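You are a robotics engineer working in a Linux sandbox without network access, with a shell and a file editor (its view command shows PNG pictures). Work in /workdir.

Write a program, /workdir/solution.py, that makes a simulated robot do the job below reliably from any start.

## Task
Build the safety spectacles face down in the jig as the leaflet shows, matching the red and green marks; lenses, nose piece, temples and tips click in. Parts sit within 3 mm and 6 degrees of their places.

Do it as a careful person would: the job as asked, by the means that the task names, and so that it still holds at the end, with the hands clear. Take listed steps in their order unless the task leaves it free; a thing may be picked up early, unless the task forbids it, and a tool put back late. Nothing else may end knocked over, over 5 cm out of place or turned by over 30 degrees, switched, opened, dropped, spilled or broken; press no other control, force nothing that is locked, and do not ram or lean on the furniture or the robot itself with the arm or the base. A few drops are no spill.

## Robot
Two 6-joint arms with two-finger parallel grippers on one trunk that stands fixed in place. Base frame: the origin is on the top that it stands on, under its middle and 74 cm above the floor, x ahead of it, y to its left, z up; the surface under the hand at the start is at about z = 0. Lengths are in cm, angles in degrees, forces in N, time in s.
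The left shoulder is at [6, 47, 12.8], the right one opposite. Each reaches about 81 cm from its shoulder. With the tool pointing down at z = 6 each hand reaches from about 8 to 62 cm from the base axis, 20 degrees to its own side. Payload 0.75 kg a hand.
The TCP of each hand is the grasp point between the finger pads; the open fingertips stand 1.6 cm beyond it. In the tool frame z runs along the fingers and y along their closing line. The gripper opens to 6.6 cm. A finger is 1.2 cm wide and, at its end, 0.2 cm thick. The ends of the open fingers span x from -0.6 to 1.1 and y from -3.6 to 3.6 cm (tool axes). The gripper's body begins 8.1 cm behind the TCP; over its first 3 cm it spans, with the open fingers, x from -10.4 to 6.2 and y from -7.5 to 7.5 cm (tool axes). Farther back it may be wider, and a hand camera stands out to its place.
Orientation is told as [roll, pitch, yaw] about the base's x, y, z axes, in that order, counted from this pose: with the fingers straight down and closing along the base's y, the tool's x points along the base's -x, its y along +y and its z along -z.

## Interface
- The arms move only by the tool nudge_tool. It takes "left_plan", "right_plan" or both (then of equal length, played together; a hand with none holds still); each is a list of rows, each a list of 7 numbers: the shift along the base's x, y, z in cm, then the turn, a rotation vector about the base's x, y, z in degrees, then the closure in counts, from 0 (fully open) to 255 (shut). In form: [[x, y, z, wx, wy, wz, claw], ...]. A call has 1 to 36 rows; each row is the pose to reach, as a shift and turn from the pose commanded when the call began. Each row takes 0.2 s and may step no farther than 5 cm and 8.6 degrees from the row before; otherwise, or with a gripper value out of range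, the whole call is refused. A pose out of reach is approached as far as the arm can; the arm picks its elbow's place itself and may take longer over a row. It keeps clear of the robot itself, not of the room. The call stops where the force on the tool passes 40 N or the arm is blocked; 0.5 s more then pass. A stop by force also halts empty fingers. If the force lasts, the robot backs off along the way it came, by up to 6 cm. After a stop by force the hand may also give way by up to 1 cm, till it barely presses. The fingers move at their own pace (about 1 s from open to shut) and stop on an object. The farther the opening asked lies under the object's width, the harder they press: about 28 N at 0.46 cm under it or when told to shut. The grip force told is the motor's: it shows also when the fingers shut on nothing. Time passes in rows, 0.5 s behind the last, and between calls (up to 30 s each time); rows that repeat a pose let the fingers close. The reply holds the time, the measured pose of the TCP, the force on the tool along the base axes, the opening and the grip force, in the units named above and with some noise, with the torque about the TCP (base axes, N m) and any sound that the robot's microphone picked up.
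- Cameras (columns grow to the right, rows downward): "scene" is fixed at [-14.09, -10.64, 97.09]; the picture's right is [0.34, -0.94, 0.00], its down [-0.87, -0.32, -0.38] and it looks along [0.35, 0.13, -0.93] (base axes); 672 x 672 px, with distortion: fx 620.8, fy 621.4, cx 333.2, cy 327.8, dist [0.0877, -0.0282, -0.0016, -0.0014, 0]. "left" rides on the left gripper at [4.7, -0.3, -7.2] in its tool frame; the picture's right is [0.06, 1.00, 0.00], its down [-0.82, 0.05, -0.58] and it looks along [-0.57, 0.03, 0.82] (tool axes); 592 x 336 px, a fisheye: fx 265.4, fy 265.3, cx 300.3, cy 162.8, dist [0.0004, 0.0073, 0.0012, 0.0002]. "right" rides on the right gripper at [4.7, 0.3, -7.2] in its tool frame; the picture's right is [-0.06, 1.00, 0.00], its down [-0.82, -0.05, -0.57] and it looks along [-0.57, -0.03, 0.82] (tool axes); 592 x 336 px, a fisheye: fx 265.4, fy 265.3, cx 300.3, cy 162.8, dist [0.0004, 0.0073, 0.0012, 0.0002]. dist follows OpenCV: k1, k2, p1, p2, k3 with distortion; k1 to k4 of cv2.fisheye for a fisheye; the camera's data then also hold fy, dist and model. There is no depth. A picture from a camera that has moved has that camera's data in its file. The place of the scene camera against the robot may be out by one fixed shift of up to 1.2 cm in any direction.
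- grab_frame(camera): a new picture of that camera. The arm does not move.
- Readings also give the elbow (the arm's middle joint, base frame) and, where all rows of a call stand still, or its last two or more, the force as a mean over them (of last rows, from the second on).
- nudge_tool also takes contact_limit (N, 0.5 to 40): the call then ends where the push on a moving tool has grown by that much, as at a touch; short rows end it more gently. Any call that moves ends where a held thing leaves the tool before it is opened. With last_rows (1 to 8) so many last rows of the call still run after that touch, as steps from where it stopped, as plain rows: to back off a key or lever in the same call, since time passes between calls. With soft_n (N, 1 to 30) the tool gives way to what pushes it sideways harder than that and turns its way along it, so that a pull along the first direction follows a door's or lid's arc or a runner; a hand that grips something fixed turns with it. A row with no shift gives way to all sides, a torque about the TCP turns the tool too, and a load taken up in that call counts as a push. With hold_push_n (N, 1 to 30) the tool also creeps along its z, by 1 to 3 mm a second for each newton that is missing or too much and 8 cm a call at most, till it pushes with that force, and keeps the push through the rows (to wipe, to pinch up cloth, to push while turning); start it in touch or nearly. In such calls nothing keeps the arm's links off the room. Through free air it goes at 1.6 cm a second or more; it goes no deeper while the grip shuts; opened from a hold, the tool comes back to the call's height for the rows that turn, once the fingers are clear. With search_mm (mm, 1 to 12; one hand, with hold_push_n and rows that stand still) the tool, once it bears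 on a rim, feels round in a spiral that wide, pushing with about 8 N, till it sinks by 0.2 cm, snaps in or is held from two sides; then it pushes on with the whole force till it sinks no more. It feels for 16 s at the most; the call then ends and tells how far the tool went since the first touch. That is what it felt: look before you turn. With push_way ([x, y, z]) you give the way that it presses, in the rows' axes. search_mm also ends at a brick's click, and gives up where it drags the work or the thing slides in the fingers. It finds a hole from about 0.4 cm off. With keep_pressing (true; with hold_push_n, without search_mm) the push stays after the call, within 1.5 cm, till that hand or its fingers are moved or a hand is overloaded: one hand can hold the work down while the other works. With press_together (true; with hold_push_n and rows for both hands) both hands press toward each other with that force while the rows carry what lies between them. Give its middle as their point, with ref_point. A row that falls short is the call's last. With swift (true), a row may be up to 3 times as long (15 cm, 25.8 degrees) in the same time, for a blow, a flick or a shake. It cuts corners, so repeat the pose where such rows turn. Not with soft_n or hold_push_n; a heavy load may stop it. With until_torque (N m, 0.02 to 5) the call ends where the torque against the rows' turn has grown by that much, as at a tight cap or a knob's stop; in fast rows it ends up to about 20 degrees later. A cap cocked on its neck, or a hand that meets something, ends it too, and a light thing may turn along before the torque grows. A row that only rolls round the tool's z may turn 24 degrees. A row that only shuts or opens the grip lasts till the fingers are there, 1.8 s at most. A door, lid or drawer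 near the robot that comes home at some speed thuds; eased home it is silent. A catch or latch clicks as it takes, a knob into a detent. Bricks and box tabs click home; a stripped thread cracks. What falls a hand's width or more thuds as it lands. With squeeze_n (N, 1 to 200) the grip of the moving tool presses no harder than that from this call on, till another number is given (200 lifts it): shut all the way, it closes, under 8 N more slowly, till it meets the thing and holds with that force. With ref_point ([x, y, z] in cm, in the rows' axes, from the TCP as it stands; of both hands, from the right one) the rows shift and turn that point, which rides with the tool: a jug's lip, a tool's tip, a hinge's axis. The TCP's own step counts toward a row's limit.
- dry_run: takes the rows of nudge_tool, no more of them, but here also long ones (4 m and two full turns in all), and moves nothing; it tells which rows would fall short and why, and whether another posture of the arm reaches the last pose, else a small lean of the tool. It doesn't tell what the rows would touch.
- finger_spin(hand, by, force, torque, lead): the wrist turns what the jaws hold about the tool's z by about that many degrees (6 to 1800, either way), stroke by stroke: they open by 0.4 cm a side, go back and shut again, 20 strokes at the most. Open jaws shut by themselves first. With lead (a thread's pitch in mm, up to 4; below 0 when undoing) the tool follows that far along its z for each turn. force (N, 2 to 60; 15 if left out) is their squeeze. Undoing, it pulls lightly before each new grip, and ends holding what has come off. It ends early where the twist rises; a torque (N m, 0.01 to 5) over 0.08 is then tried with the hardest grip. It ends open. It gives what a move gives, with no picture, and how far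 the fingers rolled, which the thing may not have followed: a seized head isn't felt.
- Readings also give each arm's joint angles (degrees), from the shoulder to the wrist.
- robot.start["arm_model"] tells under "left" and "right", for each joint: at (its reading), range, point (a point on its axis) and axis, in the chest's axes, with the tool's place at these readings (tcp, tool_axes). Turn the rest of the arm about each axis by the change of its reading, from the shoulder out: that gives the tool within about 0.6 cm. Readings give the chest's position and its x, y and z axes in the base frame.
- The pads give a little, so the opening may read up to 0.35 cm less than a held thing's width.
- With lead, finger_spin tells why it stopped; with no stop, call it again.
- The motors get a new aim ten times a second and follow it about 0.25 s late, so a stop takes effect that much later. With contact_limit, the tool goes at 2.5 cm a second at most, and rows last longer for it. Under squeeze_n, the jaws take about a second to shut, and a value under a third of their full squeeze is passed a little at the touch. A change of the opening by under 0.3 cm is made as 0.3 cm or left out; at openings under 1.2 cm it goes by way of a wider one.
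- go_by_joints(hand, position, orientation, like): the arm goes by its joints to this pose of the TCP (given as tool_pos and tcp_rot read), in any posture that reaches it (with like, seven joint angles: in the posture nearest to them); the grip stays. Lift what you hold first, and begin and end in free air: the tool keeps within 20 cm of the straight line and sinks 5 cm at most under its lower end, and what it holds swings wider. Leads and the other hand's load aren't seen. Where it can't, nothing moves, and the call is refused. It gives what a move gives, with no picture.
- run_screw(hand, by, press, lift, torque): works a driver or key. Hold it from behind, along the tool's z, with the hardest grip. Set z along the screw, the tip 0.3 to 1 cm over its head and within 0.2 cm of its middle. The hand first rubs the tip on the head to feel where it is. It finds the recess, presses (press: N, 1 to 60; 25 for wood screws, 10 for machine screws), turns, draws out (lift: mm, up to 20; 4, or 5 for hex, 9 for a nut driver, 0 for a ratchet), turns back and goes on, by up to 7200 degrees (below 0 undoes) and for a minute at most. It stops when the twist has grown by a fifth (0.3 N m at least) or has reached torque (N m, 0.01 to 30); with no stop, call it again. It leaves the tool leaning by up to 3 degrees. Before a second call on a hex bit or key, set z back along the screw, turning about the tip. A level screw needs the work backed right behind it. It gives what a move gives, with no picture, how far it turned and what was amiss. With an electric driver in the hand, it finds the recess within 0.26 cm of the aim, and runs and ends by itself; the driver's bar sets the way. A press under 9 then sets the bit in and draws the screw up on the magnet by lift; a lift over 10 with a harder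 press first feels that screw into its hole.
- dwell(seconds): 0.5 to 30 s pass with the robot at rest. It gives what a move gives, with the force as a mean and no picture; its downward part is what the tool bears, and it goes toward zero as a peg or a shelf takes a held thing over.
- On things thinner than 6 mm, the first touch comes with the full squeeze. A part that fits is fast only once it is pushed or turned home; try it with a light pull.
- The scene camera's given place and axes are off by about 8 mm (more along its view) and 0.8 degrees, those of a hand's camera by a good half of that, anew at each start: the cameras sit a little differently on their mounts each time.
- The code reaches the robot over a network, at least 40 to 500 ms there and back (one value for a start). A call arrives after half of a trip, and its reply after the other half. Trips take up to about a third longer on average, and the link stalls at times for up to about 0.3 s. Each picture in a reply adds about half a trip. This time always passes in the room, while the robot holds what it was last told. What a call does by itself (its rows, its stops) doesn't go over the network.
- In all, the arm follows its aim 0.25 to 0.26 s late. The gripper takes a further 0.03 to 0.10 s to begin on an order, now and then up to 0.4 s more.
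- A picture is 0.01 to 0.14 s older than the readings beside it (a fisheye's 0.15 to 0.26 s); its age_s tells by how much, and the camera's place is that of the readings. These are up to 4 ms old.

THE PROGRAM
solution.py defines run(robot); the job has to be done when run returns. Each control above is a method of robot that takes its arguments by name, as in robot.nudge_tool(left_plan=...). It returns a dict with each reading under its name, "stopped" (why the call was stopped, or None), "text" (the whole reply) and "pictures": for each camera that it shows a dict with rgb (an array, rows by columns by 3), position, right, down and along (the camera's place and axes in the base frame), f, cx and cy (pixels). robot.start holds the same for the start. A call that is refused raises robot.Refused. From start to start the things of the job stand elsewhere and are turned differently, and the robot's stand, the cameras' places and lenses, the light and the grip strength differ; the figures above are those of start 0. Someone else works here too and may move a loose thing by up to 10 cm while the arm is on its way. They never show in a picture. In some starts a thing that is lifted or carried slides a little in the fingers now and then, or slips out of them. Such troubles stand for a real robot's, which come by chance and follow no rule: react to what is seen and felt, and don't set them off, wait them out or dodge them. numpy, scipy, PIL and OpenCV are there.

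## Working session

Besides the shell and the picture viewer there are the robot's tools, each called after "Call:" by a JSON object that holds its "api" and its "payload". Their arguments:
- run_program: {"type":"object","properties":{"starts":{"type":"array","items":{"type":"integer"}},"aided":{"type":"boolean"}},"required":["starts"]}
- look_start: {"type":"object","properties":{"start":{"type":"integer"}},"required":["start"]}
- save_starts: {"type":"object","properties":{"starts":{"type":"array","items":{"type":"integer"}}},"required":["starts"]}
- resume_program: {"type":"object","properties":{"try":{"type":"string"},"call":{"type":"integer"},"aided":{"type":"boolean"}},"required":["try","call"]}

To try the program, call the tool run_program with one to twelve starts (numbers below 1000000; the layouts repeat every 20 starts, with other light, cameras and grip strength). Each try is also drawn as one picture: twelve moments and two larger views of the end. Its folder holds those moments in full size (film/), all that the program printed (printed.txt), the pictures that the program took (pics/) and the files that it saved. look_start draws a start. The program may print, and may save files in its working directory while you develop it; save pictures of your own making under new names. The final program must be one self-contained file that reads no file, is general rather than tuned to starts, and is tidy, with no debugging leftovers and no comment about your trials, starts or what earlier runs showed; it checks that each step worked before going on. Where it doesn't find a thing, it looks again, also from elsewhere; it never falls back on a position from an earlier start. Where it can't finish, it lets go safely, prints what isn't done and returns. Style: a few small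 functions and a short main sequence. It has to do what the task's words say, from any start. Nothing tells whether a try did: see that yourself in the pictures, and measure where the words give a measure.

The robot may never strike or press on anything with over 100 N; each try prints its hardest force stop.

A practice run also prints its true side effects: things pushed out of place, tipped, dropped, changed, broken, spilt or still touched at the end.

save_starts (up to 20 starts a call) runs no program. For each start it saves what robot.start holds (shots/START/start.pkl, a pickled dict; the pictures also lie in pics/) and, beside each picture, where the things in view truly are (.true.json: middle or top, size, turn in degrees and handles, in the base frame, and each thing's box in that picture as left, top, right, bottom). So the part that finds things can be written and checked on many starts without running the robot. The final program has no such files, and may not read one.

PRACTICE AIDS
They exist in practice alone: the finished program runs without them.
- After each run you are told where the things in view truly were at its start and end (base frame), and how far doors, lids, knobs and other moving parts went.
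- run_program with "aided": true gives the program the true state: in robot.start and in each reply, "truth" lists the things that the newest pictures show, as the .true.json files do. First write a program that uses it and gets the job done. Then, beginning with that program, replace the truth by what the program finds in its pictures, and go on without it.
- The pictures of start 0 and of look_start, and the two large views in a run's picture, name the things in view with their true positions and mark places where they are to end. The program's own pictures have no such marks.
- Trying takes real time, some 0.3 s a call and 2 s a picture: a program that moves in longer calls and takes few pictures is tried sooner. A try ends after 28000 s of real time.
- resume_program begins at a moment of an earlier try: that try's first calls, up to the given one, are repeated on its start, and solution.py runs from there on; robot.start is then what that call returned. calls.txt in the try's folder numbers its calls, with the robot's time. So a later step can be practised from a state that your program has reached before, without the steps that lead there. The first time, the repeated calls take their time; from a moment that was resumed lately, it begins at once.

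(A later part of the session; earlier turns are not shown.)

```bash
cd /workdir; cat src/6_arm.py src/7_cell.py
```

```text
# ---------------------------------------------------------------- arms

JOINTS = [0, 1, 3, 4, 5, 6]
UPPER_ARM, FOREARM, HAND, REACH = np.array([5.95, 0, 30]), 30., 20., 59.
LIMITS = np.radians([(-150, 150), (-95, 69), (15, 165), (-150, 150), (12, 120), (-168, 168)]).T
SLACK = np.array([.12, .9, .3, .25, .25, .25])  # degrees that a joint lets its aim run ahead before it follows
PAD = np.array([.33, 0, 1.7])  # the middle of the fingertips' ends in the tool frame
FULL_WIDTH = 6.6


def hold(point, turn=(0, 0, 0)):
    """The tool's pose with its fingertips at that point."""
    return pose(point, turn) @ DOWN @ pose(-PAD)


def backed(T, share=1.):
    """The tool's pose on its way to a grip or from it."""
    return raised(T @ pose((0, 0, -2.5 * share)), 1.5 * share)


class JointOffsets(Body):
    """True less told joint angles, in radians."""

    def __init__(self, world, name):
        super().__init__(world, name, None)
        self.angles = np.zeros(6)

    def correct(self, errors):
        self.angles = self.angles + errors


class Arm(Body):
    """An arm's geometry with its gripper and camera; T is the tool's true pose."""

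    def __init__(self, start, world, side):
        model = start['arm_model'][side]
        self.world, self.side = world, side
        self.shoulder = np.add(model['point'][1], start['chest position'])
        self.signs = np.where([1, 0, 0, 1, 0, 1], np.sign(model['axis'][0][2]), 1)
        self.fingers, self.gripper = {s: finger_shape(s) for s in (1, -1)}, gripper_shape()
        self.read(start)
        self.offsets = JointOffsets(world, side + ' joints')
        super().__init__(world, side + ' hand', self.told)
        effect = np.zeros((len(world.cov), 6))
        effect[self.offsets.slot], effect[self.slot] = np.eye(6), self.twists(self.angles)
        effect *= np.radians([.8, .8, 1, 2.5, 2, 2.5])
        world.cov += effect @ effect.T
        world.loosen(self, .1, .2)
        eye = View(start['pictures'][side]).T
        self.told_mount = inv(self.told) @ eye
        self.camera = world.put(Body(world, side + ' camera', eye), self, eye)
        world.loosen(self.camera, .35, .45)

    def read(self, reply):
        self.told = pose(reply[self.side + '_tool_pos'], reply[self.side + '_tcp_rot']) @ DOWN
        self.angles = np.radians(reply[self.side + '_joint angles'])[JOINTS]
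        self.width = reply[self.side + '_grip_width']
        self.force = np.array(reply[self.side + '_contact_force'])

    def links(self, angles):
        """The frame after each joint, with the number of the axis that it turns about."""
        T = np.eye(4)
        for offset, axis, angle in zip((self.shoulder, 0, UPPER_ARM, (0, 0, FOREARM), 0, 0), (2, 1, 1, 2, 1, 2),
                                       angles * self.signs):
            link, i, j = np.eye(4), (axis + 1) % 3, (axis + 2) % 3
            link[:3, 3], link[[i, i, j, j], [i, j, i, j]] = offset, (np.cos(angle), -np.sin(angle), np.sin(angle), np.cos(angle))
            T = T @ link
            yield T, axis

    def tool(self, angles):
        return list(self.links(angles))[-1][0] @ pose((0, 0, HAND))

    def twists(self, angles):
        return np.transpose([adjoint(T)[:, 3 + axis] for T, axis in self.links(angles)]) * self.signs

    def jacobian(self):
        """Shift and turn of the tool, in cm and degrees, for a degree of each joint."""
        twists = adjoint(pose(-self.told[:3, 3])) @ self.twists(self.angles)
        return np.vstack([np.radians(twists[:3]), twists[3:]])

    def posture(self, T, spare=0.):
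        """The told joint angles that put the tool truly at T; None if that is out of reach or too near the mast."""
        wrist = apply(T, (0, 0, -HAND)) - self.shoulder
        upper, span, out = norm(UPPER_ARM), norm(wrist), norm(wrist[:2])
        nearest = self.shoulder[:2] + wrist[:2] * np.clip(-self.shoulder[:2] @ wrist[:2] / out ** 2, 0, 1)
        if not 16 < span < upper + FOREARM or out < 10 or norm(nearest) < 8:
            return None
        crook, swing = np.arctan2(UPPER_ARM[0], UPPER_ARM[2]), np.arctan2(wrist[1], wrist[0])
        lean = np.arctan2(out, wrist[2]) - np.arccos((upper ** 2 + span ** 2 - FOREARM ** 2) / (2 * upper * span)) - crook
        bend = np.arccos((span ** 2 - upper ** 2 - FOREARM ** 2) / (2 * upper * FOREARM)) + crook
        turn = Rotation.from_euler('ZY', (swing, lean + bend)).inv() * Rotation.from_matrix(T[:3, :3])
        angles = np.r_[swing, lean, bend, turn.as_euler('ZYZ')] * self.signs - self.offsets.angles
        span = np.sqrt(upper ** 2 + FOREARM ** 2 + 2 * upper * FOREARM * np.cos(angles[2] - crook))
        inside = (angles > LIMITS[0] + spare / 20) & (angles < LIMITS[1] - spare / 20)
        return angles if inside.all() and span < REACH - spare else None

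    def follow(self, told, angles):
        """Carries the hand, and what rides on it, from that earlier reading to the present one."""
        before, after = (self.tool(q + self.offsets.angles) @ inv(self.tool(q)) @ T
                         for T, q in ((told, angles), (self.told, self.angles)))
        step = after @ inv(before)
        self.world.move(self, step, self.offsets, self.twists(self.angles + self.offsets.angles)
                        - adjoint(step) @ self.twists(angles + self.offsets.angles))
        way = gap(self.told, told)
        far = min(1, norm(way[:3]) / 15 + norm(way[3:]) / 45) ** .5
        self.world.loosen(self, .012 + .08 * far, .05 + .15 * far)

    def jaws(self, width):
        return [(shape, pose((0, s * width / 2, 0))) for s, shape in self.fingers.items()]

    def solids(self):
        return [(shape, self.T @ T) for shape, T in self.jaws(self.width)] + [(self.gripper, self.T)]

    def load(self):
        return [body for body in self.world.riders(self) if body.shape]

    def bulk(self, width):
        """The gripper at that opening with what it holds, in the tool frame."""
        return Bulk(self.jaws(width) + [(self.gripper, np.eye(4))] + [(b.shape, inv(self.T) @ b.T) for b in self.load()])

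    def clears(self, obstacles, T, width):
        return (obstacles.room(Bulk(self.jaws(width)), T, .1) > .03
                and obstacles.room(Bulk([(self.gripper, np.eye(4))]), T, 1) > .8)

    def strain(self, *poses):
        """How awkward the worst of these poses is for the arm."""
        postures = [self.posture(T, 1) for T in poses]
        return max(np.inf if q is None else 1.5 + abs(q) @ (0, 0, -.8, .3, 0, .5) for q in postures)

    def route(self, goal):
        """Postures that lead to the goal clear of things, by as small a detour as is found."""
        obstacles, bulk, end = self.world.obstacles(self), self.bulk(self.width), self.posture(goal)
        ends = [(T, obstacles.room(bulk, T, 2.5) - .15) for T in (self.T, goal)]
        for spread in np.linspace(0, 1.5, 200 * (end is not None)):
            stops = [self.angles, end]
            for T, _ in ends if spread else ():
                up, inward, back = self.world.random.uniform((0, -.05, -2), (20, .3, 8)) * min(1, spread + .15)
                stops.insert(-1, self.posture(pose((0, 0, up) + inward * (self.shoulder - T[:3, 3]) * (1, 1, 0) - (back, 0, 0)) @ T))
            if any(stop is None for stop in stops):
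                continue
            legs = [np.linspace(a, b, int(norm((b - a) * (28, 28, 24, 17, 17, 17))) + 2) for a, b in zip(stops, stops[1:])]
            poses = (self.tool(q + self.offsets.angles) for q in self.world.random.permutation(np.vstack(legs)))
            if all(obstacles.room(bulk, T, 2.6) > min(2.5 - spread, *(room + .15 * norm(gap(T, E)[:3]) for E, room in ends))
                   for T in poses):
                return np.vstack(legs)
        raise Trouble(f'no clear way for the {self.side} hand')


class Hand(Arm):
    """Moves an arm and looks through its camera."""

    def __init__(self, robot, world, side):
        super().__init__(robot.start, world, side)
        self.robot, self.claw, self.parked, self.clicks = robot, 0, False, 0
        self.lag = np.zeros(6)  # how far each joint's aim is ahead within its slack
        self.lead = np.zeros(3)  # how far the aim has run ahead since the tool last stood free

    def listen(self, reply):
        self.clicks += any(word in str(reply.get('heard')) for word in ('snap', 'click'))
        return reply

    def look(self, *watched):
        """Takes a picture; what a hand holds and the watched parts may turn out to have shifted."""
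        view = View(self.listen(self.robot.grab_frame(camera=self.side))['pictures'][self.side])
        before, self.told = self.told, view.T @ inv(self.told_mount)
        self.follow(before, self.angles)
        bodies = [body for body in self.world.bodies if body.shape and body.tracked]
        doubts = [(body, ((.25 * k, .03, .25 * k), (1, 7 * k, 1), body.base.T @ pose(PAD)))
                  for body in bodies if isinstance(body.base, Hand) for k in (1, 3)]
        self.world.observe(view, self.camera, bodies, doubts + [(body, (.25, 2.5)) for body in watched])
        return view

    def play(self, rows):
        """Runs rows of shift and turn from the present aim, and notes how far the tool now lags behind it."""
        told, angles, lag = self.told, self.angles, self.jacobian() @ self.lag
        plan = [[*map(float, row), self.claw] for row in rows]
        reply = self.listen(self.robot.nudge_tool(**{self.side + '_plan': plan}))
        self.read(reply)
        self.follow(told, angles)
        short = np.array(rows[-1]) - gap(self.told, told)
        self.lag = np.clip(np.linalg.lstsq(self.jacobian(), lag + short, rcond=1e-3)[0], -SLACK, SLACK)
        self.lead = self.lead + short[:3]
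        self.stopped, self.parked = reply['stopped'], False
        if self.stopped:
            self.lag, self.lead = np.zeros(6), np.zeros(3)

    def shift(self, way):
        """Moves the aim by a shift and a turn."""
        way = np.r_[way, np.zeros(6 - len(way))]
        rows = int(max(norm(way[:3]) / 2, norm(way[3:]) / 6)) + 1
        self.play([way * k / rows for k in range(1, min(rows, 36) + 1)])

    def grip(self, width):
        """Opens or shuts the fingers to that width."""
        self.claw = int(np.clip(255 * (1 - width / FULL_WIDTH), 0, 255))
        self.play([np.zeros(6)] * 4)

    def step(self, goal):
        """Moves towards a pose, taking up the slack of the joints that have to turn back."""
        jacobian, way = self.jacobian(), gap(goal, self.T)
        turns = np.linalg.lstsq(jacobian, way, rcond=1e-3)[0]
        wanted = SLACK * np.clip(turns / (.08 + .05 * SLACK), -1, 1)
        self.shift(way + jacobian @ np.where((wanted - self.lag) * turns > 0, wanted - self.lag, 0))

    def go(self, goal, within=.4, tries=10):
        """Brings the tool straight to a pose, till the fingertips lie within that of their place along each axis."""
        self.lead = np.zeros(3)
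        for _ in range(tries):
            if abs(apply(goal, PAD) - apply(self.T, PAD)).max() < within and norm(gap(goal, self.T)[3:]) < 1 + 3 * within:
                return True
            self.step(goal)
            if self.stopped or self.force[2] > 11 or norm(self.force) > 20:
                self.relax()
                break
        return False

    def sink(self, body, goal, pace, push, care=0):
        """Lowers the tool without turning it and steers the body that rides on it to the goal's place.

        With care it goes slower while it is off to a side. It ends at a click, or once it pushes that much harder.
        """
        clicks, limit, lead = self.clicks, max(self.force[2], 1) + push, self.lead[2]
        while (way := goal[:3, 3] - body.T[:3, 3])[2] < -.03 and self.clicks == clicks:
            off = norm(way[:2]) + 1e-9
            self.shift([*way[:2] * np.clip(.04 / off, .5, 1), -np.clip(-way[2] - care * off, .05, pace)])
            if self.stopped or self.force[2] > limit or lead - self.lead[2] > 3 + push / 10:
                break

    def relax(self):
        """Takes back what the aim has run ahead, so that the tool presses no more."""
        self.shift(-self.lead)

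    def lift(self, height):
        start = self.T
        for up in np.linspace(.7, height, int(height / 1.2) + 1):
            self.step(raised(start, up))

    def withdraw(self):
        start = self.T
        for share in (.2, .5, 1):
            self.step(backed(start, share))

    def travel(self, goal, within=.6):
        """Takes the tool to a pose by a clear way."""
        poses = [self.tool(q) for q in self.route(goal)]
        for k in range(0, len(poses) - 1, 24):
            self.play([gap(T, poses[k]) for T in poses[k + 1:k + 25]])
            expect(not self.stopped, f'the {self.side} hand was stopped: {self.stopped}')
        self.go(goal, within, tries=4)


# ---------------------------------------------------------------- the cell

# A pinch closes along the y of its frame, the fingertips `depth` beyond its origin; it serves best at `pitch`.
Pinch = namedtuple('Pinch', 'origin turn width depth pitch cost')
# Areas bound a part's outline in square cm. At `mouth` over its seat it first meets what takes it. If it has `play`,
# it is let go at `low` over its seat or where it comes to rest; if not, it is pushed till it clicks.
Kind = namedtuple('Kind', 'material areas mouth low play pinches')
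ALONG_X, ALONG_Y = (0, 0, 90), (0, 0, 0)
FRAME = Kind('blue', (6, 45), .6, 0, .2, [
    Pinch((BRIDGE_X, 0, .3), ALONG_X, 1.26, .1, -12, 0), *(Pinch((0, 3.3 * s, .3), ALONG_X, 4.8, .1, -12, 4) for s in (1, -1))])
LENS = Kind('amber', (5, 26), .25, 0, .12, [Pinch((0, 0, .3), ALONG_X, 3.89, .05, -15, 0)])
NOSE = Kind('grey', (1.5, 9), .52, 0, 0, [
    Pinch((.15, 0, .5), ALONG_Y, 1.52, .2, -10, 0), Pinch((.1, 0, .19), (90, 0, 0), 1.42, .35, 0, 2),
    *(Pinch((.2, .22 * s, .22), (45 * s, 0, 0), 1.72, .3, 0, 2) for s in (1, -1))])
TEMPLE = Kind('blue', (1, 11), .82, 0, 0, [
    Pinch((0, 0, 3.6), ALONG_Y, .39, .6, -35, 0), Pinch((0, 0, 3.4), ALONG_X, .88, .35, -40, 1),
    Pinch((0, 0, 4.8), ALONG_X, .88, .35, -40, 3)])
SHIELD = Kind('clear', (1.5, 14), 10.45, 2.9, .3, [
    Pinch((-1.38, 0, .85), ALONG_X, 4.02, .35, -40, 0), Pinch((0, 0, 1.2), ALONG_Y, .78, .4, -35, 4)])
TIP = Kind('orange', (1, 8), 1.66, 0, 0, [
    Pinch((0, 0, 1.2), ALONG_X, 1.01, .35, -50, 0), Pinch((0, 0, 1.2), ALONG_Y, .61, .5, -50, 4)])


class Part(Body):
    """A part of the spectacles, which belongs at `place` on `home`. Its shape is None while it has to be found."""

    def __init__(self, world, name, kind, model, home, place):
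        super().__init__(world, name, np.eye(4))
        self.kind, self.model, self.home, self.place = kind, model, home, place
        self.colour, self.radius = name.split()[0], norm(np.ptp(model.wire, axis=0)) / 2
        self.clicked = False

    def seat(self, offset=(0, 0, 0)):
        return self.home.T @ pose(np.add(self.place, offset))

    def height(self):
        return (inv(self.seat()) @ self.T)[2, 3]

    def near_seat(self, aside, above, turn):
        way = gap(inv(self.seat()) @ self.T, np.eye(4))
        return bool(self.shape) and norm(way[:2]) < aside and abs(way[2]) < above and norm(way[3:]) < turn

    def seen(self):
        return (self.match or 0) > .5

    def done(self):
        if self.kind is FRAME:
            return self.near_seat(.25, .17, 2.5)
        return self.near_seat(.3, .3, 9) if self.kind is SHIELD else self.clicked


class Cell:
    """The robot's two hands, the bench and the parts, these in the order in which they go in."""

    def __init__(self, robot):
        self.robot, self.world, self.parts = robot, World(), []
        world = self.world
        self.hands = [Hand(robot, world, side) for side in ('left', 'right')]
        self.overhead = Body(world, 'scene camera', View(robot.start['pictures']['scene']).T)
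        world.loosen(self.overhead, .7, .6)
        Body(world, 'stand', np.eye(4), stand_shape()).tracked = False
        self.bench = Body(world, 'bench', pose((26, 0, 0)), bench_shape())
        world.loosen(self.bench, (6, 9, .1), (.05, .05, 1))
        self.leaflet = Body(world, 'leaflet', np.eye(4))
        frame = self.frame = self.add('frame', FRAME, frame_shape(), self.bench, (0, 0, 3.01),
                                      (-3.5, 25.02, 2.4), (.4, .3, .03), (.5, .5, 2))
        for colour, side in SIDES.items():
            self.add(colour + ' lens', LENS, lens_shape(colour), frame, (0, RIM_Y * side, .29), (6, 25.02 + 5 * side, 2.6))
        self.add('nose piece', NOSE, nose_shape(), frame, (BRIDGE_X, 0, .59), (-3, -30.02, 1.43))
        temples = {side: self.add(colour + ' temple', TEMPLE, temple_shape(colour), frame, (SOCKET_X, SOCKET_Y * side, .28),
                                  (4.97, -20.02 + 2.5 * side, .6), .03, (.5, 1, 1)) for colour, side in reversed(SIDES.items())}
        for colour, side in reversed(SIDES.items()):
            self.add(colour + ' side shield', SHIELD, shield_shape(), temples[side], (0, 0, .8),
                     (-2.5, -20.02 + 2.5 * side, 1.43), .02, (.5, .5, 2))
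        for colour, side in SIDES.items():
            self.add(colour + ' side ear tip', TIP, tip_shape(), temples[side], (0, 0, 9.59),
                     (5.03, -30.02 - 2.5 * side, 1.43), .03, (1, 3, 2))

    def add(self, name, kind, model, home, place, holder, *play):
        """A part is first looked for at its holder in the tray; where that leaves it little play, by its edges."""
        part = self.world.put(Part(self.world, name, kind, model, home, place), self.bench, self.bench.T @ pose(holder))
        if play:
            part.shape = model
            self.world.loosen(part, *play)
        self.parts.append(part)
        return part

    def settle(self):
        """Finds the bench and the leaflet in the start's pictures."""
        world, leaflet = self.world, self.leaflet
        views = [(View(self.robot.start['pictures'][name]), camera)
                 for name, camera in (('scene', self.overhead), *((h.side, h.camera) for h in self.hands))]
        for (view, camera), fingers in zip(views, ([], *([h] for h in self.hands))):
            world.fit(view, camera, fingers + [self.bench])
        world.put(leaflet, self.bench, self.bench.T @ pose((16, -6, 0))).shape = leaflet_shape()
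        known = world.remember()
        world.loosen(leaflet, (3, 6, .2), (.3, 1, 12))
        for view, camera in views:
            world.fit(view, camera, [leaflet])
        found = leaflet.T
        world.recall(known)
        leaflet.T, leaflet.tracked = found, False

    def park(self, hand):
        if not hand.parked:
            side = np.sign(hand.shoulder[1])
            hand.travel(hold((27, 44 * side, 24), (0, 0, -20 * side)), 2)
            hand.parked = True

    def use(self, hand):
        """Clears the bench for this hand."""
        for other in self.hands:
            if other is not hand:
                self.park(other)
        return hand

    def face(self, hand, target, distance, tilt, earlier):
        """Brings the hand's camera to see a point, across the lines of sight from the earlier places; False if it cannot."""
        eye, lines = (inv(hand.T) @ hand.camera.T)[:3, 3], [(place - target) / norm(place - target) for place in earlier]
        obstacles, bulk, choices = self.world.obstacles(hand), hand.bulk(FULL_WIDTH), []
        for yaw, pitch, far in product(range(0, 360, 20), range(-45, 16, 15), (distance, distance + 4, distance + 8)):
            T = pose(target, (0, pitch, yaw)) @ DOWN @ pose(-eye - far * np.array([-.37, 0, .93]))
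            angles, sight = hand.posture(T, .5), (apply(T, eye) - target) / far
            if angles is not None and all(norm(sight - line) > .5 for line in lines) and (room := obstacles.room(bulk, T, 2.5)) > 1.8:
                hidden = 1.5 - obstacles.distance(target + np.linspace(2.5, far, 30)[:, None] * sight, 1.5)
                alike = sum((sight[:2] @ line[:2]) ** 2 for line in lines)
                choices.append((norm(angles - hand.angles) / 2 + abs(pitch - tilt) / 30 + far / 5 + hidden + 8 * alike - room, T))
        if choices:
            if hand.width < FULL_WIDTH - .5:
                hand.grip(FULL_WIDTH)
            hand.travel(min(choices, key=lambda choice: choice[0])[1], 1.2)
        return bool(choices)

    def look_at(self, target, distance, earlier=()):
        """The view of a point by the nearer hand, if it gets there."""
        hand = self.use(min(self.hands, key=lambda h: norm(h.shoulder - target) + 6 * h.parked))
        return [(hand.look(), hand.camera)] if self.face(hand, target, distance, 0, earlier) else []

    def helpers(self, hand, target):
        """The other hand, if it can watch this one's work from the side."""
        return [other for other in self.hands if other is not hand and self.face(other, target, 17, -30, [hand.camera.T[:3, 3]])]

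    def leads(self, part):
        """Places where a lost part may be: where it was, and what the scene camera and the hands show of its colour."""
        last = np.append(part.T[:2, 3], np.clip(part.T[2, 3], 1, 3))
        if part.kind is not NOSE or part.base is not self.bench:
            yield last
        for hand in self.hands:
            self.park(hand)
        view = View(self.robot.grab_frame(camera='scene')['pictures']['scene'])
        self.world.fit(view, self.overhead, [self.bench])
        usual = np.mean(part.kind.areas)
        found = sorted(patches(self.world, view, self.overhead, part),
                       key=lambda patch: norm(patch.place - last) / 25 + abs(np.log(patch.area / usual)))
        yield from (patch.place for patch in found[:3])
        stations = [np.array((x, y, 1.)) for x in (9, 25, 40) for y in (-38, -14, 10, 34)]
        for station in sorted(stations, key=lambda station: norm(station - last)):
            for view, camera in self.look_at(station, 28):
                yield from [patch.place for patch in patches(self.world, view, camera, part) if norm(patch.place - station) < 16]

    def examine(self, part, place):
        """Looks at a place from two sides; if the part lies there, it is known from then on."""
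        eyes, seen = [], []
        while len(seen) < 2 and len(eyes) < 3:
            for view, camera in self.look_at(place, 11 + 2.2 * part.radius, eyes) or [(None, None)]:
                near = [p for p in patches(self.world, view, camera, part) if norm(p.place - place) < 6] if view else []
            if not near:
                return False
            patch = min(near, key=lambda p: norm(p.place - place))
            eyes.append(camera.T[:3, 3])
            seen += [patch] * int(norm(patch.place - place) < 3.5)
            place = patch.place
        T, agreement = recognise(part, seen, self.world.random) if len(seen) > 1 else (None, 0)
        if agreement > .55:
            self.world.move(part, T @ inv(part.T))
            self.world.put(part, self.bench, T).shape = part.model
            self.world.loosen(part, (.2, .2, .6), 5, pose_from_axes(place, camera.T[:3, :3].T))
            self.world.fit(view, camera, [part])
            part.shape = part.model if part.seen() else None
        return bool(part.shape)

    def find(self, part):
        expect(any(self.examine(part, place) for place in self.leads(part)), 'it is nowhere to be seen')
```

```bash
cd /workdir; cat src/8_skills.py; cat dev/dbg.py; cat dev/mk.sh
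```

```text
# ---------------------------------------------------------------- choosing grips

Grip = namedtuple('Grip', 'cost hand T pinch opening direct')  # T is the tool's pose on the part
LIFT = 3.5
ASIDE = [(0, 0), (0, 0), (0, .06), (0, -.06), (.06, 0), (-.06, 0), (0, .12), (0, -.12)]  # from the seat, try by try


def laid(T):
    """The turn that brings a part held by this grip as near upright as the table leaves room for the hand."""
    axis = np.cross(-T[:3, 2], (0, 0, 1))
    most = 40 if abs(T[2, 1]) > .4 else 55
    return Rotation.from_rotvec(axis / (norm(axis) + 1e-9) * max(0, lean(-T[:3, 2]) - most), degrees=True)


def grips(cell, part):
    """All the grips that a hand reaches, each with its cost; those that reach the seat too are also given as direct."""
    for pinch, flip, pitch, hand in product(part.kind.pinches, (0, 180), range(-180, 180, 5), cell.hands):
        T = pose(pinch.origin, pinch.turn) @ hold((0, 0, 0), (0, pitch, flip)) @ pose((0, 0, pinch.depth))
        pick, slant = part.T @ T, lean(-(part.T @ T)[:3, 2])
        if slant > 62:
            continue
        cost = pinch.cost + max(0, slant - 45) / 5 + hand.strain(pick, backed(pick), raised(pick, LIFT))
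        costs = {True: abs(pitch - pinch.pitch) / 8 + hand.strain(*seat_poses(part, T)) if abs(pitch) < 66 else np.inf,
                 False: 20 + np.degrees(laid(T).magnitude()) / 4 + slant / 20}
        for direct, (shallow, margin) in product(costs, ((0, 1.4), (0, .7), (.15, .7), (.3, .7), (.45, .7), (.6, .7))):
            if cost + costs[direct] < np.inf and shallow < pinch.depth + .3:
                yield Grip(cost + costs[direct] + 6 * shallow - margin, hand, T @ pose((0, 0, -shallow)), pinch,
                           pinch.width + margin, direct)


def seat_poses(part, T):
    low = part.seat((0, 0, max(.25, part.kind.low - .4))) @ T
    return low, backed(low), part.seat((0, 0, part.kind.mouth + 2.5)) @ T


def choose_grip(cell, part):
    others, own = cell.world.obstacles(part, *cell.hands), Bulk([(b.shape, inv(part.T) @ b.T) for b in cell.world.riders(part) if b.shape])
    for grip in sorted(grips(cell, part), key=lambda grip: grip.cost):
        poses = [part.T @ grip.T, backed(part.T @ grip.T), *(seat_poses(part, grip.T) if grip.direct else ())]
        if grip.hand.clears(own, grip.T, grip.pinch.width + .3) and all(grip.hand.clears(others, T, grip.opening) for T in poses):
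            return grip
    return Grip(np.inf, *[None] * 5)


def next_part(cell):
    """The first part that is not in yet; of a pair, the one that leaves the better grips for both."""
    def cost(first, second):
        T, own = first.T, choose_grip(cell, first).cost
        first.T = first.seat()
        other, first.T = choose_grip(cell, second).cost, T
        return own + other

    waiting = sorted((part for part in cell.parts if not part.done()), key=lambda part: part.base not in cell.hands)
    pair = [part for part in waiting if part.kind is waiting[0].kind and part.shape and part.base is cell.bench]
    if len(pair) == 2 and cost(*pair[::-1]) < cost(*pair) - 1:
        return pair[1]
    return waiting[0] if waiting else None


# ---------------------------------------------------------------- handling parts

def confirm(hand, part):
    """Looks whether the part still lies where it is thought to."""
    hand.look(part)
    if not part.seen():
        part.shape = None
        raise Trouble('it is not where it was')


def holds(hand, part):
    return part.base is hand and hand.width > part.grip.pinch.width / 2 - .05


def take(cell, part):
    grip = part.grip = choose_grip(cell, part)
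    expect(grip.hand, 'there is no room to grip it')
    hand = cell.use(grip.hand)
    hand.grip(grip.opening)
    hand.travel(backed(part.T @ grip.T))
    confirm(hand, part)
    hand.go(backed(part.T @ grip.T, .4), .25)
    confirm(hand, part)
    hand.go(part.T @ grip.T, .09, tries=14)
    hand.grip(0)
    if not -.45 < hand.width - grip.pinch.width < .3:
        hand.grip(grip.opening)
        hand.withdraw()
        cell.world.loosen(part, .3, 4)
        raise Trouble('the fingers missed it')
    part.base = hand
    aside = apply(inv(hand.T) @ part.T, grip.pinch.origin)[1]
    cell.world.move(part, pose(-aside * hand.T[:3, 1]))
    cell.world.loosen(part, (.08, .04, .08), (1.5, 2, 1.5), hand.T @ pose(PAD))
    hand.lift(LIFT)
    check_load(cell, part)
    return hand


def check_load(cell, part, helpers=()):
    hand = part.base
    expect(holds(hand, part), 'it slipped out of the fingers')
    cell.world.loosen(part, (.02, .005, .02), (.2, .7, .2), hand.T @ pose(PAD))
    for onlooker in (hand, *helpers):
        onlooker.look(*[cell.frame] * (cell.frame.base is cell.bench))


def carried(part, offset):
    """The tool's pose that brings the part that far from its seat."""
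    return part.seat(offset) @ inv(part.T) @ part.base.T


def hover(cell, part, aside, helpers):
    """Brings the part just over the mouth of its seat, from above, so that the joints' slack is taken up."""
    hand, mouth = part.base, part.kind.mouth
    hand.go(carried(part, (*aside, mouth + 2.4)), .3)
    check_load(cell, part, helpers)
    hand.step(carried(part, (*aside, mouth + 1.9)))
    hand.sink(part, part.seat((*aside, mouth + 1)), .25, 10)
    check_load(cell, part, helpers)
    hand.sink(part, part.seat((*aside, mouth + .25)), .2, 10, care=8)
    hand.lead = np.zeros(3)


def enter(cell, part, aside, helpers):
    """Lowers the part from over the mouth; True if it clicks in, or can be let go."""
    hand, kind, clicks = part.base, part.kind, part.base.clicks
    hand.sink(part, part.seat((*aside, kind.mouth - .4)), .15, 4.5)
    if hand.clicks == clicks and part.height() < kind.mouth - .17:
        hand.sink(part, part.seat((*aside, kind.low - .5)), .25 + kind.low / 10, 4 if kind.play else 28)
    hand.relax()
    cell.world.loosen(cell.frame, (.04, .04, .01), (.1, .1, .3))
    if hand.clicks == clicks and kind.play:
        check_load(cell, part, helpers)
    return hand.clicks > clicks or part.near_seat(kind.play, kind.low + .35, 6)


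def insert(cell, part):
    """Tries the part in its seat, each time a little farther from where that is seen to be; returns who watches."""
    hand, mouth = part.base, part.kind.mouth
    cell.use(hand).travel(carried(part, (0, 0, mouth + 2.6)))
    helpers = cell.helpers(hand, part.seat((0, 0, mouth + .5))[:3, 3])
    for aside in ASIDE:
        hover(cell, part, aside, helpers)
        if enter(cell, part, aside, helpers):
            return helpers
        hand.lift(mouth + 2.4 - part.height())
        cell.world.loosen(part, (.05, .01, .05), (.5, 2, .5), hand.T @ pose(PAD))
    raise Trouble('it does not go in')


def let_go(hand, part, base):
    part.base = base
    hand.grip(part.grip.opening)
    hand.withdraw()


def press(hand, lens):
    """Pushes a lens home with the shut fingertips."""
    touch = hold((0, 0, .44), (0, 0, np.degrees(np.arctan2(*-hand.T[1::-1, 0]))))
    hand.grip(0)
    hand.go(raised(lens.seat() @ touch, 2), .3)
    hand.step(raised(lens.seat() @ touch, 1.4))
    hand.sink(hand, raised(lens.seat() @ touch, .4), .25, 10)
    hand.lead = np.zeros(3)
    hand.sink(hand, raised(lens.seat() @ touch, -.8), .3, 28)
    hand.relax()
    hand.lift(3)


def set_down(cell, hand, part):
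    """Lays the part on a free place of the table, as near upright as the hand can."""
    T = inv(part.T) @ hand.T
    tilt = np.eye(4)
    tilt[:3, :3] = laid(T).as_matrix()
    tilt = raised(tilt, -apply(tilt, part.model.wire)[:, 2].min())
    obstacles, bulk, choices = cell.world.obstacles(hand), hand.bulk(part.grip.opening), []
    for x, y in product(range(12, 44, 3), range(-40, 41, 4)):
        if obstacles.distance(np.array([(x, y, .5)]), 1) > 0 and obstacles.distance(np.array([(x, y, 5.)]), 6) > 4.9:
            for yaw in range(-180, 180, 30):
                goal = pose((x, y, 0), (0, 0, yaw)) @ tilt
                cost = hand.strain(goal @ T, raised(goal @ T, 3)) + norm(goal[:3, 3] - cell.bench.T[:3, 3]) / 10 + abs(yaw) / 45
                choices.append((cost, goal))
    goal = next((goal for cost, goal in sorted(choices, key=lambda choice: choice[0])
                 if cost < np.inf and obstacles.room(bulk, raised(goal @ T, 2.5), 3) > 2.2), None)
    expect(goal is not None, 'there is no free place to lay it down')
    hand.travel(raised(goal @ T, 2.5))
    hand.look()
    hand.step(raised(goal @ T, 1.5))
    hand.sink(hand, raised(goal @ T, .6), .3, 10)
    hand.lead = np.zeros(3)
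    hand.sink(hand, raised(goal @ T, -1), .2, 4.5)
    hand.relax()
    let_go(hand, part, None)
    part.shape = None


def mount(cell, part):
    """Brings one part from wherever it is into its seat, or at least into a better position for that."""
    if not part.shape:
        cell.find(part)
    hand = part.base if part.base in cell.hands else take(cell, part)
    if not part.grip.direct:
        return set_down(cell, hand, part)
    clicks = hand.clicks
    helpers = insert(cell, part)
    let_go(hand, part, part.home)
    if part.kind is not FRAME:
        cell.world.put(part, part.home, part.seat())
    cell.world.loosen(part, *((.02, .3) if hand.clicks > clicks else (.08, 1.5)))
    cell.world.loosen(cell.frame, (.04, .04, .02), .3)
    for onlooker in (hand, *helpers):
        onlooker.look(cell.frame, *[part] * (hand.clicks == clicks))
    if part.kind is LENS and hand.clicks == clicks and part.near_seat(.3, .4, 8):
        press(hand, part)
        if hand.clicks > clicks:
            cell.world.put(part, part.home, part.seat())
        cell.world.loosen(part, *((.02, .3) if hand.clicks > clicks else (.2, 3)))
        hand.look(cell.frame)
    part.clicked = hand.clicks > clicks
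    expect(part.done(), 'it is not in its seat')


def recover(cell):
    """After a trouble: empty hands get clear, and what has left a hand has to be found again."""
    for hand, part in product(cell.hands, cell.parts):
        if part.base is hand and not holds(hand, part):
            part.base = part.shape = None
            hand.grip(part.grip.opening)
            hand.lift(3)


def run(robot):
    cell = Cell(robot)
    cell.settle()
    tries = dict.fromkeys(cell.parts, 0)
    while (part := next_part(cell)) and tries[part] < 3:
        tries[part] += 1
        try:
            mount(cell, part)
        except (Trouble, robot.Refused) as trouble:
            print(f'{part.name}: {trouble}')
            recover(cell)
    for hand in cell.hands:
        cell.park(hand)
    missing = [part.name for part in cell.parts if not part.done()]
    print('Not done: ' + ', '.join(missing) if missing else 'The spectacles are built.')

import pickle as _pk, time as _tm, traceback as _tb
np.set_printoptions(precision=2, suppress=True, linewidth=200)
SNAPS = []; CALLS = []; VERBOSE = True; LOG = []; MARKS = {}; TRUTH = {}; CELL = [None]; NOW = [0, 0.]; STATE = None; ONLY = None
SEEN = []; HIST = []
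def true_of(p):
    key = p.name.split()[-1]; est = apply(p.T, (p.model.wire.min(0) + p.model.wire.max(0)) / 2)
    c = [t for t in SEEN if key in t['name'] and (key not in ('lens', 'temple') or t['name'].startswith(p.colour))]
    if not c: return None
    t = min(c, key=lambda t: norm(np.array(t['centre']) - est)); return est - t['centre'], t
def terr(p):
    a = true_of(p)
    if a is None: return '(unseen)'
    b = true_of(p.home) if isinstance(p.home, Part) else None
    return '(err %s tilt %s yaw %s z %s)' % (a[0] - (b[0] if b else 0), a[1].get('tilt'), a[1]['yaw'], a[1]['centre'][2])
def log(*a): LOG.append('%4d %5.0f ' % tuple(NOW) + ' '.join(map(str, a)))
def short(n): return ''.join(x[:3] for x in n.split() if x not in ('side', 'ear'))
def world_state(w): return dict(cov=w.cov.copy(), bodies={b.name: (None if b.T is None else b.T.copy(), getattr(b, 'base', None) and b.base.name, getattr(b, 'angles', None), getattr(b, 'width', None), b.match, b.shape is not None) for b in w.bodies})
def rel(a, b):
    T = inv(a.T if hasattr(a, 'T') and not isinstance(a, np.ndarray) else a) @ (b if isinstance(b, np.ndarray) else b.T)
    return np.r_[T[:3, 3], Rotation.from_matrix(T[:3, :3]).as_euler('xyz', degrees=True)]
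_vinit = View.__init__
def vinit(s, p): _vinit(s, p); s.pic = p
View.__init__ = vinit
def snapping(f):
    def g(w, view, camera, bodies, *a):
        if getattr(w, 'inner', 0): return f(w, view, camera, bodies, *a)
        before = world_state(w); t = _tm.process_time(); w.inner = 1
        try: f(w, view, camera, bodies, *a)
        finally: w.inner = 0
        pic = dict(view.pic); pic['rgb'] = cv2.imencode('.jpg', np.asarray(pic['rgb'], np.uint8), [1, 97, cv2.IMWRITE_JPEG_SAMPLING_FACTOR, cv2.IMWRITE_JPEG_SAMPLING_FACTOR_444])[1]
        SNAPS.append((pic, camera.name, [b.name for b in bodies], before, world_state(w)))
        watch = [d[0] for d in (a[0] if a else [])]
        moved = ''.join(' |%s moved %s' % (short(b.name), rel(inv(before['bodies'][camera.name][0]) @ before['bodies'][b.name][0], inv(camera.T) @ b.T)) for b in dict.fromkeys(watch))
        log('   look', len(SNAPS) - 1, camera.name[:1], '%.1fs' % (_tm.process_time() - t), ' '.join('%s:%.2f' % (short(b.name), b.match) for b in bodies if b.match is not None and (b.match < .6 or b.name in ('bench', 'frame') or b in watch or len(bodies) < 3)), moved)
    return g
World.fit = snapping(World.fit); World.observe = snapping(World.observe)
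class Counted:
    def __init__(s, robot, start=None): s.robot, s.Refused = robot, robot.Refused; s.start = start or robot.start
    def __getattr__(s, k):
        def call(**kw):
            r = getattr(s.robot, k)(**kw); NOW[0] += 1; NOW[1] = r.get('time_s', NOW[1])
            CALLS.append((NOW[0], k, kw, {a: b for a, b in r.items() if a not in ('pictures', 'text', 'truth')}, {n: [p[x] for x in ('position', 'right', 'down', 'along')] for n, p in (r.get('pictures') or {}).items()}))
            for t in r.get('truth') or []: TRUTH[t['name']] = t
            if r.get('truth'): SEEN[:] = r['truth']; HIST.append((NOW[0], r['truth']))
            if r.get('heard') or r.get('stopped'): log('   !!', r.get('heard'), r.get('stopped'))
            if 'search_mm' in kw: log('   search', [l for l in r['text'].split('\n') if not l.startswith(('left', 'right', 'chest', 'time', 'truth'))][:3])
            return r
        return call
def mark(c, name):
    extra = {b.name: {k: v for k, v in vars(b).items() if isinstance(v, (np.ndarray, int, float, str, bool, np.floating, np.integer, np.bool_)) and k != 'slot'} for b in c.world.bodies}
    MARKS[name] = (NOW[0], world_state(c.world), extra); log('MARK', name)
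def restore(w, st):
    D = {b.name: b for b in w.bodies}; w.cov = st['cov'].copy()
    for n, (T, base, ang, width, match, known) in st['bodies'].items():
        b = D[n]; b.T = None if T is None else T.copy(); b.base = D.get(base); b.match = match
        if hasattr(b, 'model'): b.shape = b.model if known else None
        if n == 'leaflet': b.shape = (b.shape or leaflet_shape()) if known else None; b.tracked = False
        if ang is not None: b.angles = ang
        if width is not None: b.width = width
    return D
def state_of(a):
    out = []
    for x in a:
        if isinstance(x, Part): out += [short(x.name), rel(x.seat(), x), terr(x)]
        elif isinstance(x, Hand): out += [x.side[0], 'w%.2f' % x.width] + ([rel(x.load()[0].seat(), x.load()[0])] if x.load() and not any(isinstance(y, Part) for y in a) else [])
    return out
def gtext(r): return '%s %s w%.2f open %.1f %s' % (r.hand.side, 'direct' if r.direct else 'STAGE', r.pinch.width, r.opening, rel(np.eye(4), r.T @ pose(PAD) @ DOWN).round(1))
def traced(f, entry=False):
    def g(*a, **k):
        t = _tm.process_time()
        try: r = f(*a, **k)
        except Trouble as e: log(' ', f.__name__, 'TROUBLE', e); raise
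        show = (r.hand.side, 'direct' if r.direct else 'STAGE', 'w', r.pinch.width, 'open %.1f' % r.opening, rel(np.eye(4), r.T @ pose(PAD) @ DOWN), '%.1fs' % (_tm.process_time() - t)) if isinstance(r, Grip) else (rel(np.eye(4), r[0]), '%.2f' % r[1]) if f.__name__ == 'recognise' else (r,) if isinstance(r, (bool, np.bool_)) else ()
        log(' ', f.__name__, *show, *state_of(a), *([np.array(a[-1])] if f.__name__ in ('examine',) else []), *(['inhand', rel(a[1].T @ a[1].grip.T, r), 'grip', gtext(a[1].grip)] if f.__name__ == 'take' else []))
        return r
    return g
for _n in 'take hover enter press set_down recognise let_go'.split():
    if _n in globals(): globals()[_n] = traced(globals()[_n])
Cell.examine = traced(Cell.examine)
_face = Cell.face
def face(c, hand, target, *a):
    r = _face(c, hand, target, *a); s = hand.camera.T[:3, 3] - target
    log('  face', hand.side[0], r, 'far %.0f az %.0f el %.0f' % (norm(s), np.degrees(np.arctan2(s[1], s[0])), 90 - lean(s))); return r
Cell.face = face
TRACE = []
_sink = Hand.sink
def sink(s, body, goal, *a, **k):
    n = NOW[0]; _sink(s, body, goal, *a, **k); TRACE.append((n, NOW[0], goal, body.T.copy(), a, k))
    log('    sink', NOW[0] - n, 'off', body.T[:3, 3] - goal[:3, 3], 'F', s.force.round(0), 'lead', s.lead)
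Hand.sink = sink
_go = Hand.go
def go(s, goal, within=.4, *a, **k):
    n = NOW[0]; r = _go(s, goal, within, *a, **k)
    if np.min(within) < .15 or not r: log('   go', r, NOW[0] - n, rel(goal @ pose(PAD), s.T @ pose(PAD)), s.force.round(0))
    return r
Hand.go = go
_mount = mount
def mount(c, part):
    CELL[0] = c; name = short(part.name)
    if ONLY and name not in ONLY: raise SystemExit
    mark(c, name + str(sum(k.startswith(name) for k in MARKS)))
    try: _mount(c, part)
    except Trouble as e: log('TROUBLE', part.name, e); raise
    finally: log('END', short(part.name), part.done(), rel(part.seat(), part), terr(part), 'frame', rel(c.frame.seat(), c.frame), terr(c.frame))
_settle = Cell.settle
def settle(c):
    if not STATE: return _settle(c)
    n, st, extra = RESUME[1]; D = restore(c.world, st); NOW[0] = n
    for name, b in D.items(): vars(b).update(extra[name])
Cell.settle = settle
_run = run
def run(robot):
    global RESUME
    if STATE:
        import base64, zlib
        RESUME = _pk.loads(zlib.decompress(base64.b64decode(STATE)))
    robot = Counted(robot, STATE and RESUME[0])
    try: _run(robot)
    except SystemExit: pass
    except Exception: log(_tb.format_exc()); raise
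    finally:
        if CELL[0]:
            for p in CELL[0].parts: log('FINAL', short(p.name), p.done(), rel(p.seat(), p))
        open('log.txt', 'w').write('\n'.join(LOG) + '\n')
        _pk.dump((dict(robot.start), SNAPS), open('snaps.pkl', 'wb')); _pk.dump(CALLS, open('calls.pkl', 'wb')); _pk.dump(MARKS, open('marks.pkl', 'wb')); _pk.dump(TRACE, open('trace.pkl', 'wb')); _pk.dump(HIST, open('truth.pkl', 'wb'))
cd /workdir; cat src/*.py dev/dbg.py "$@" > solution.py; python -c "import ast;ast.parse(open('solution.py').read())"
```

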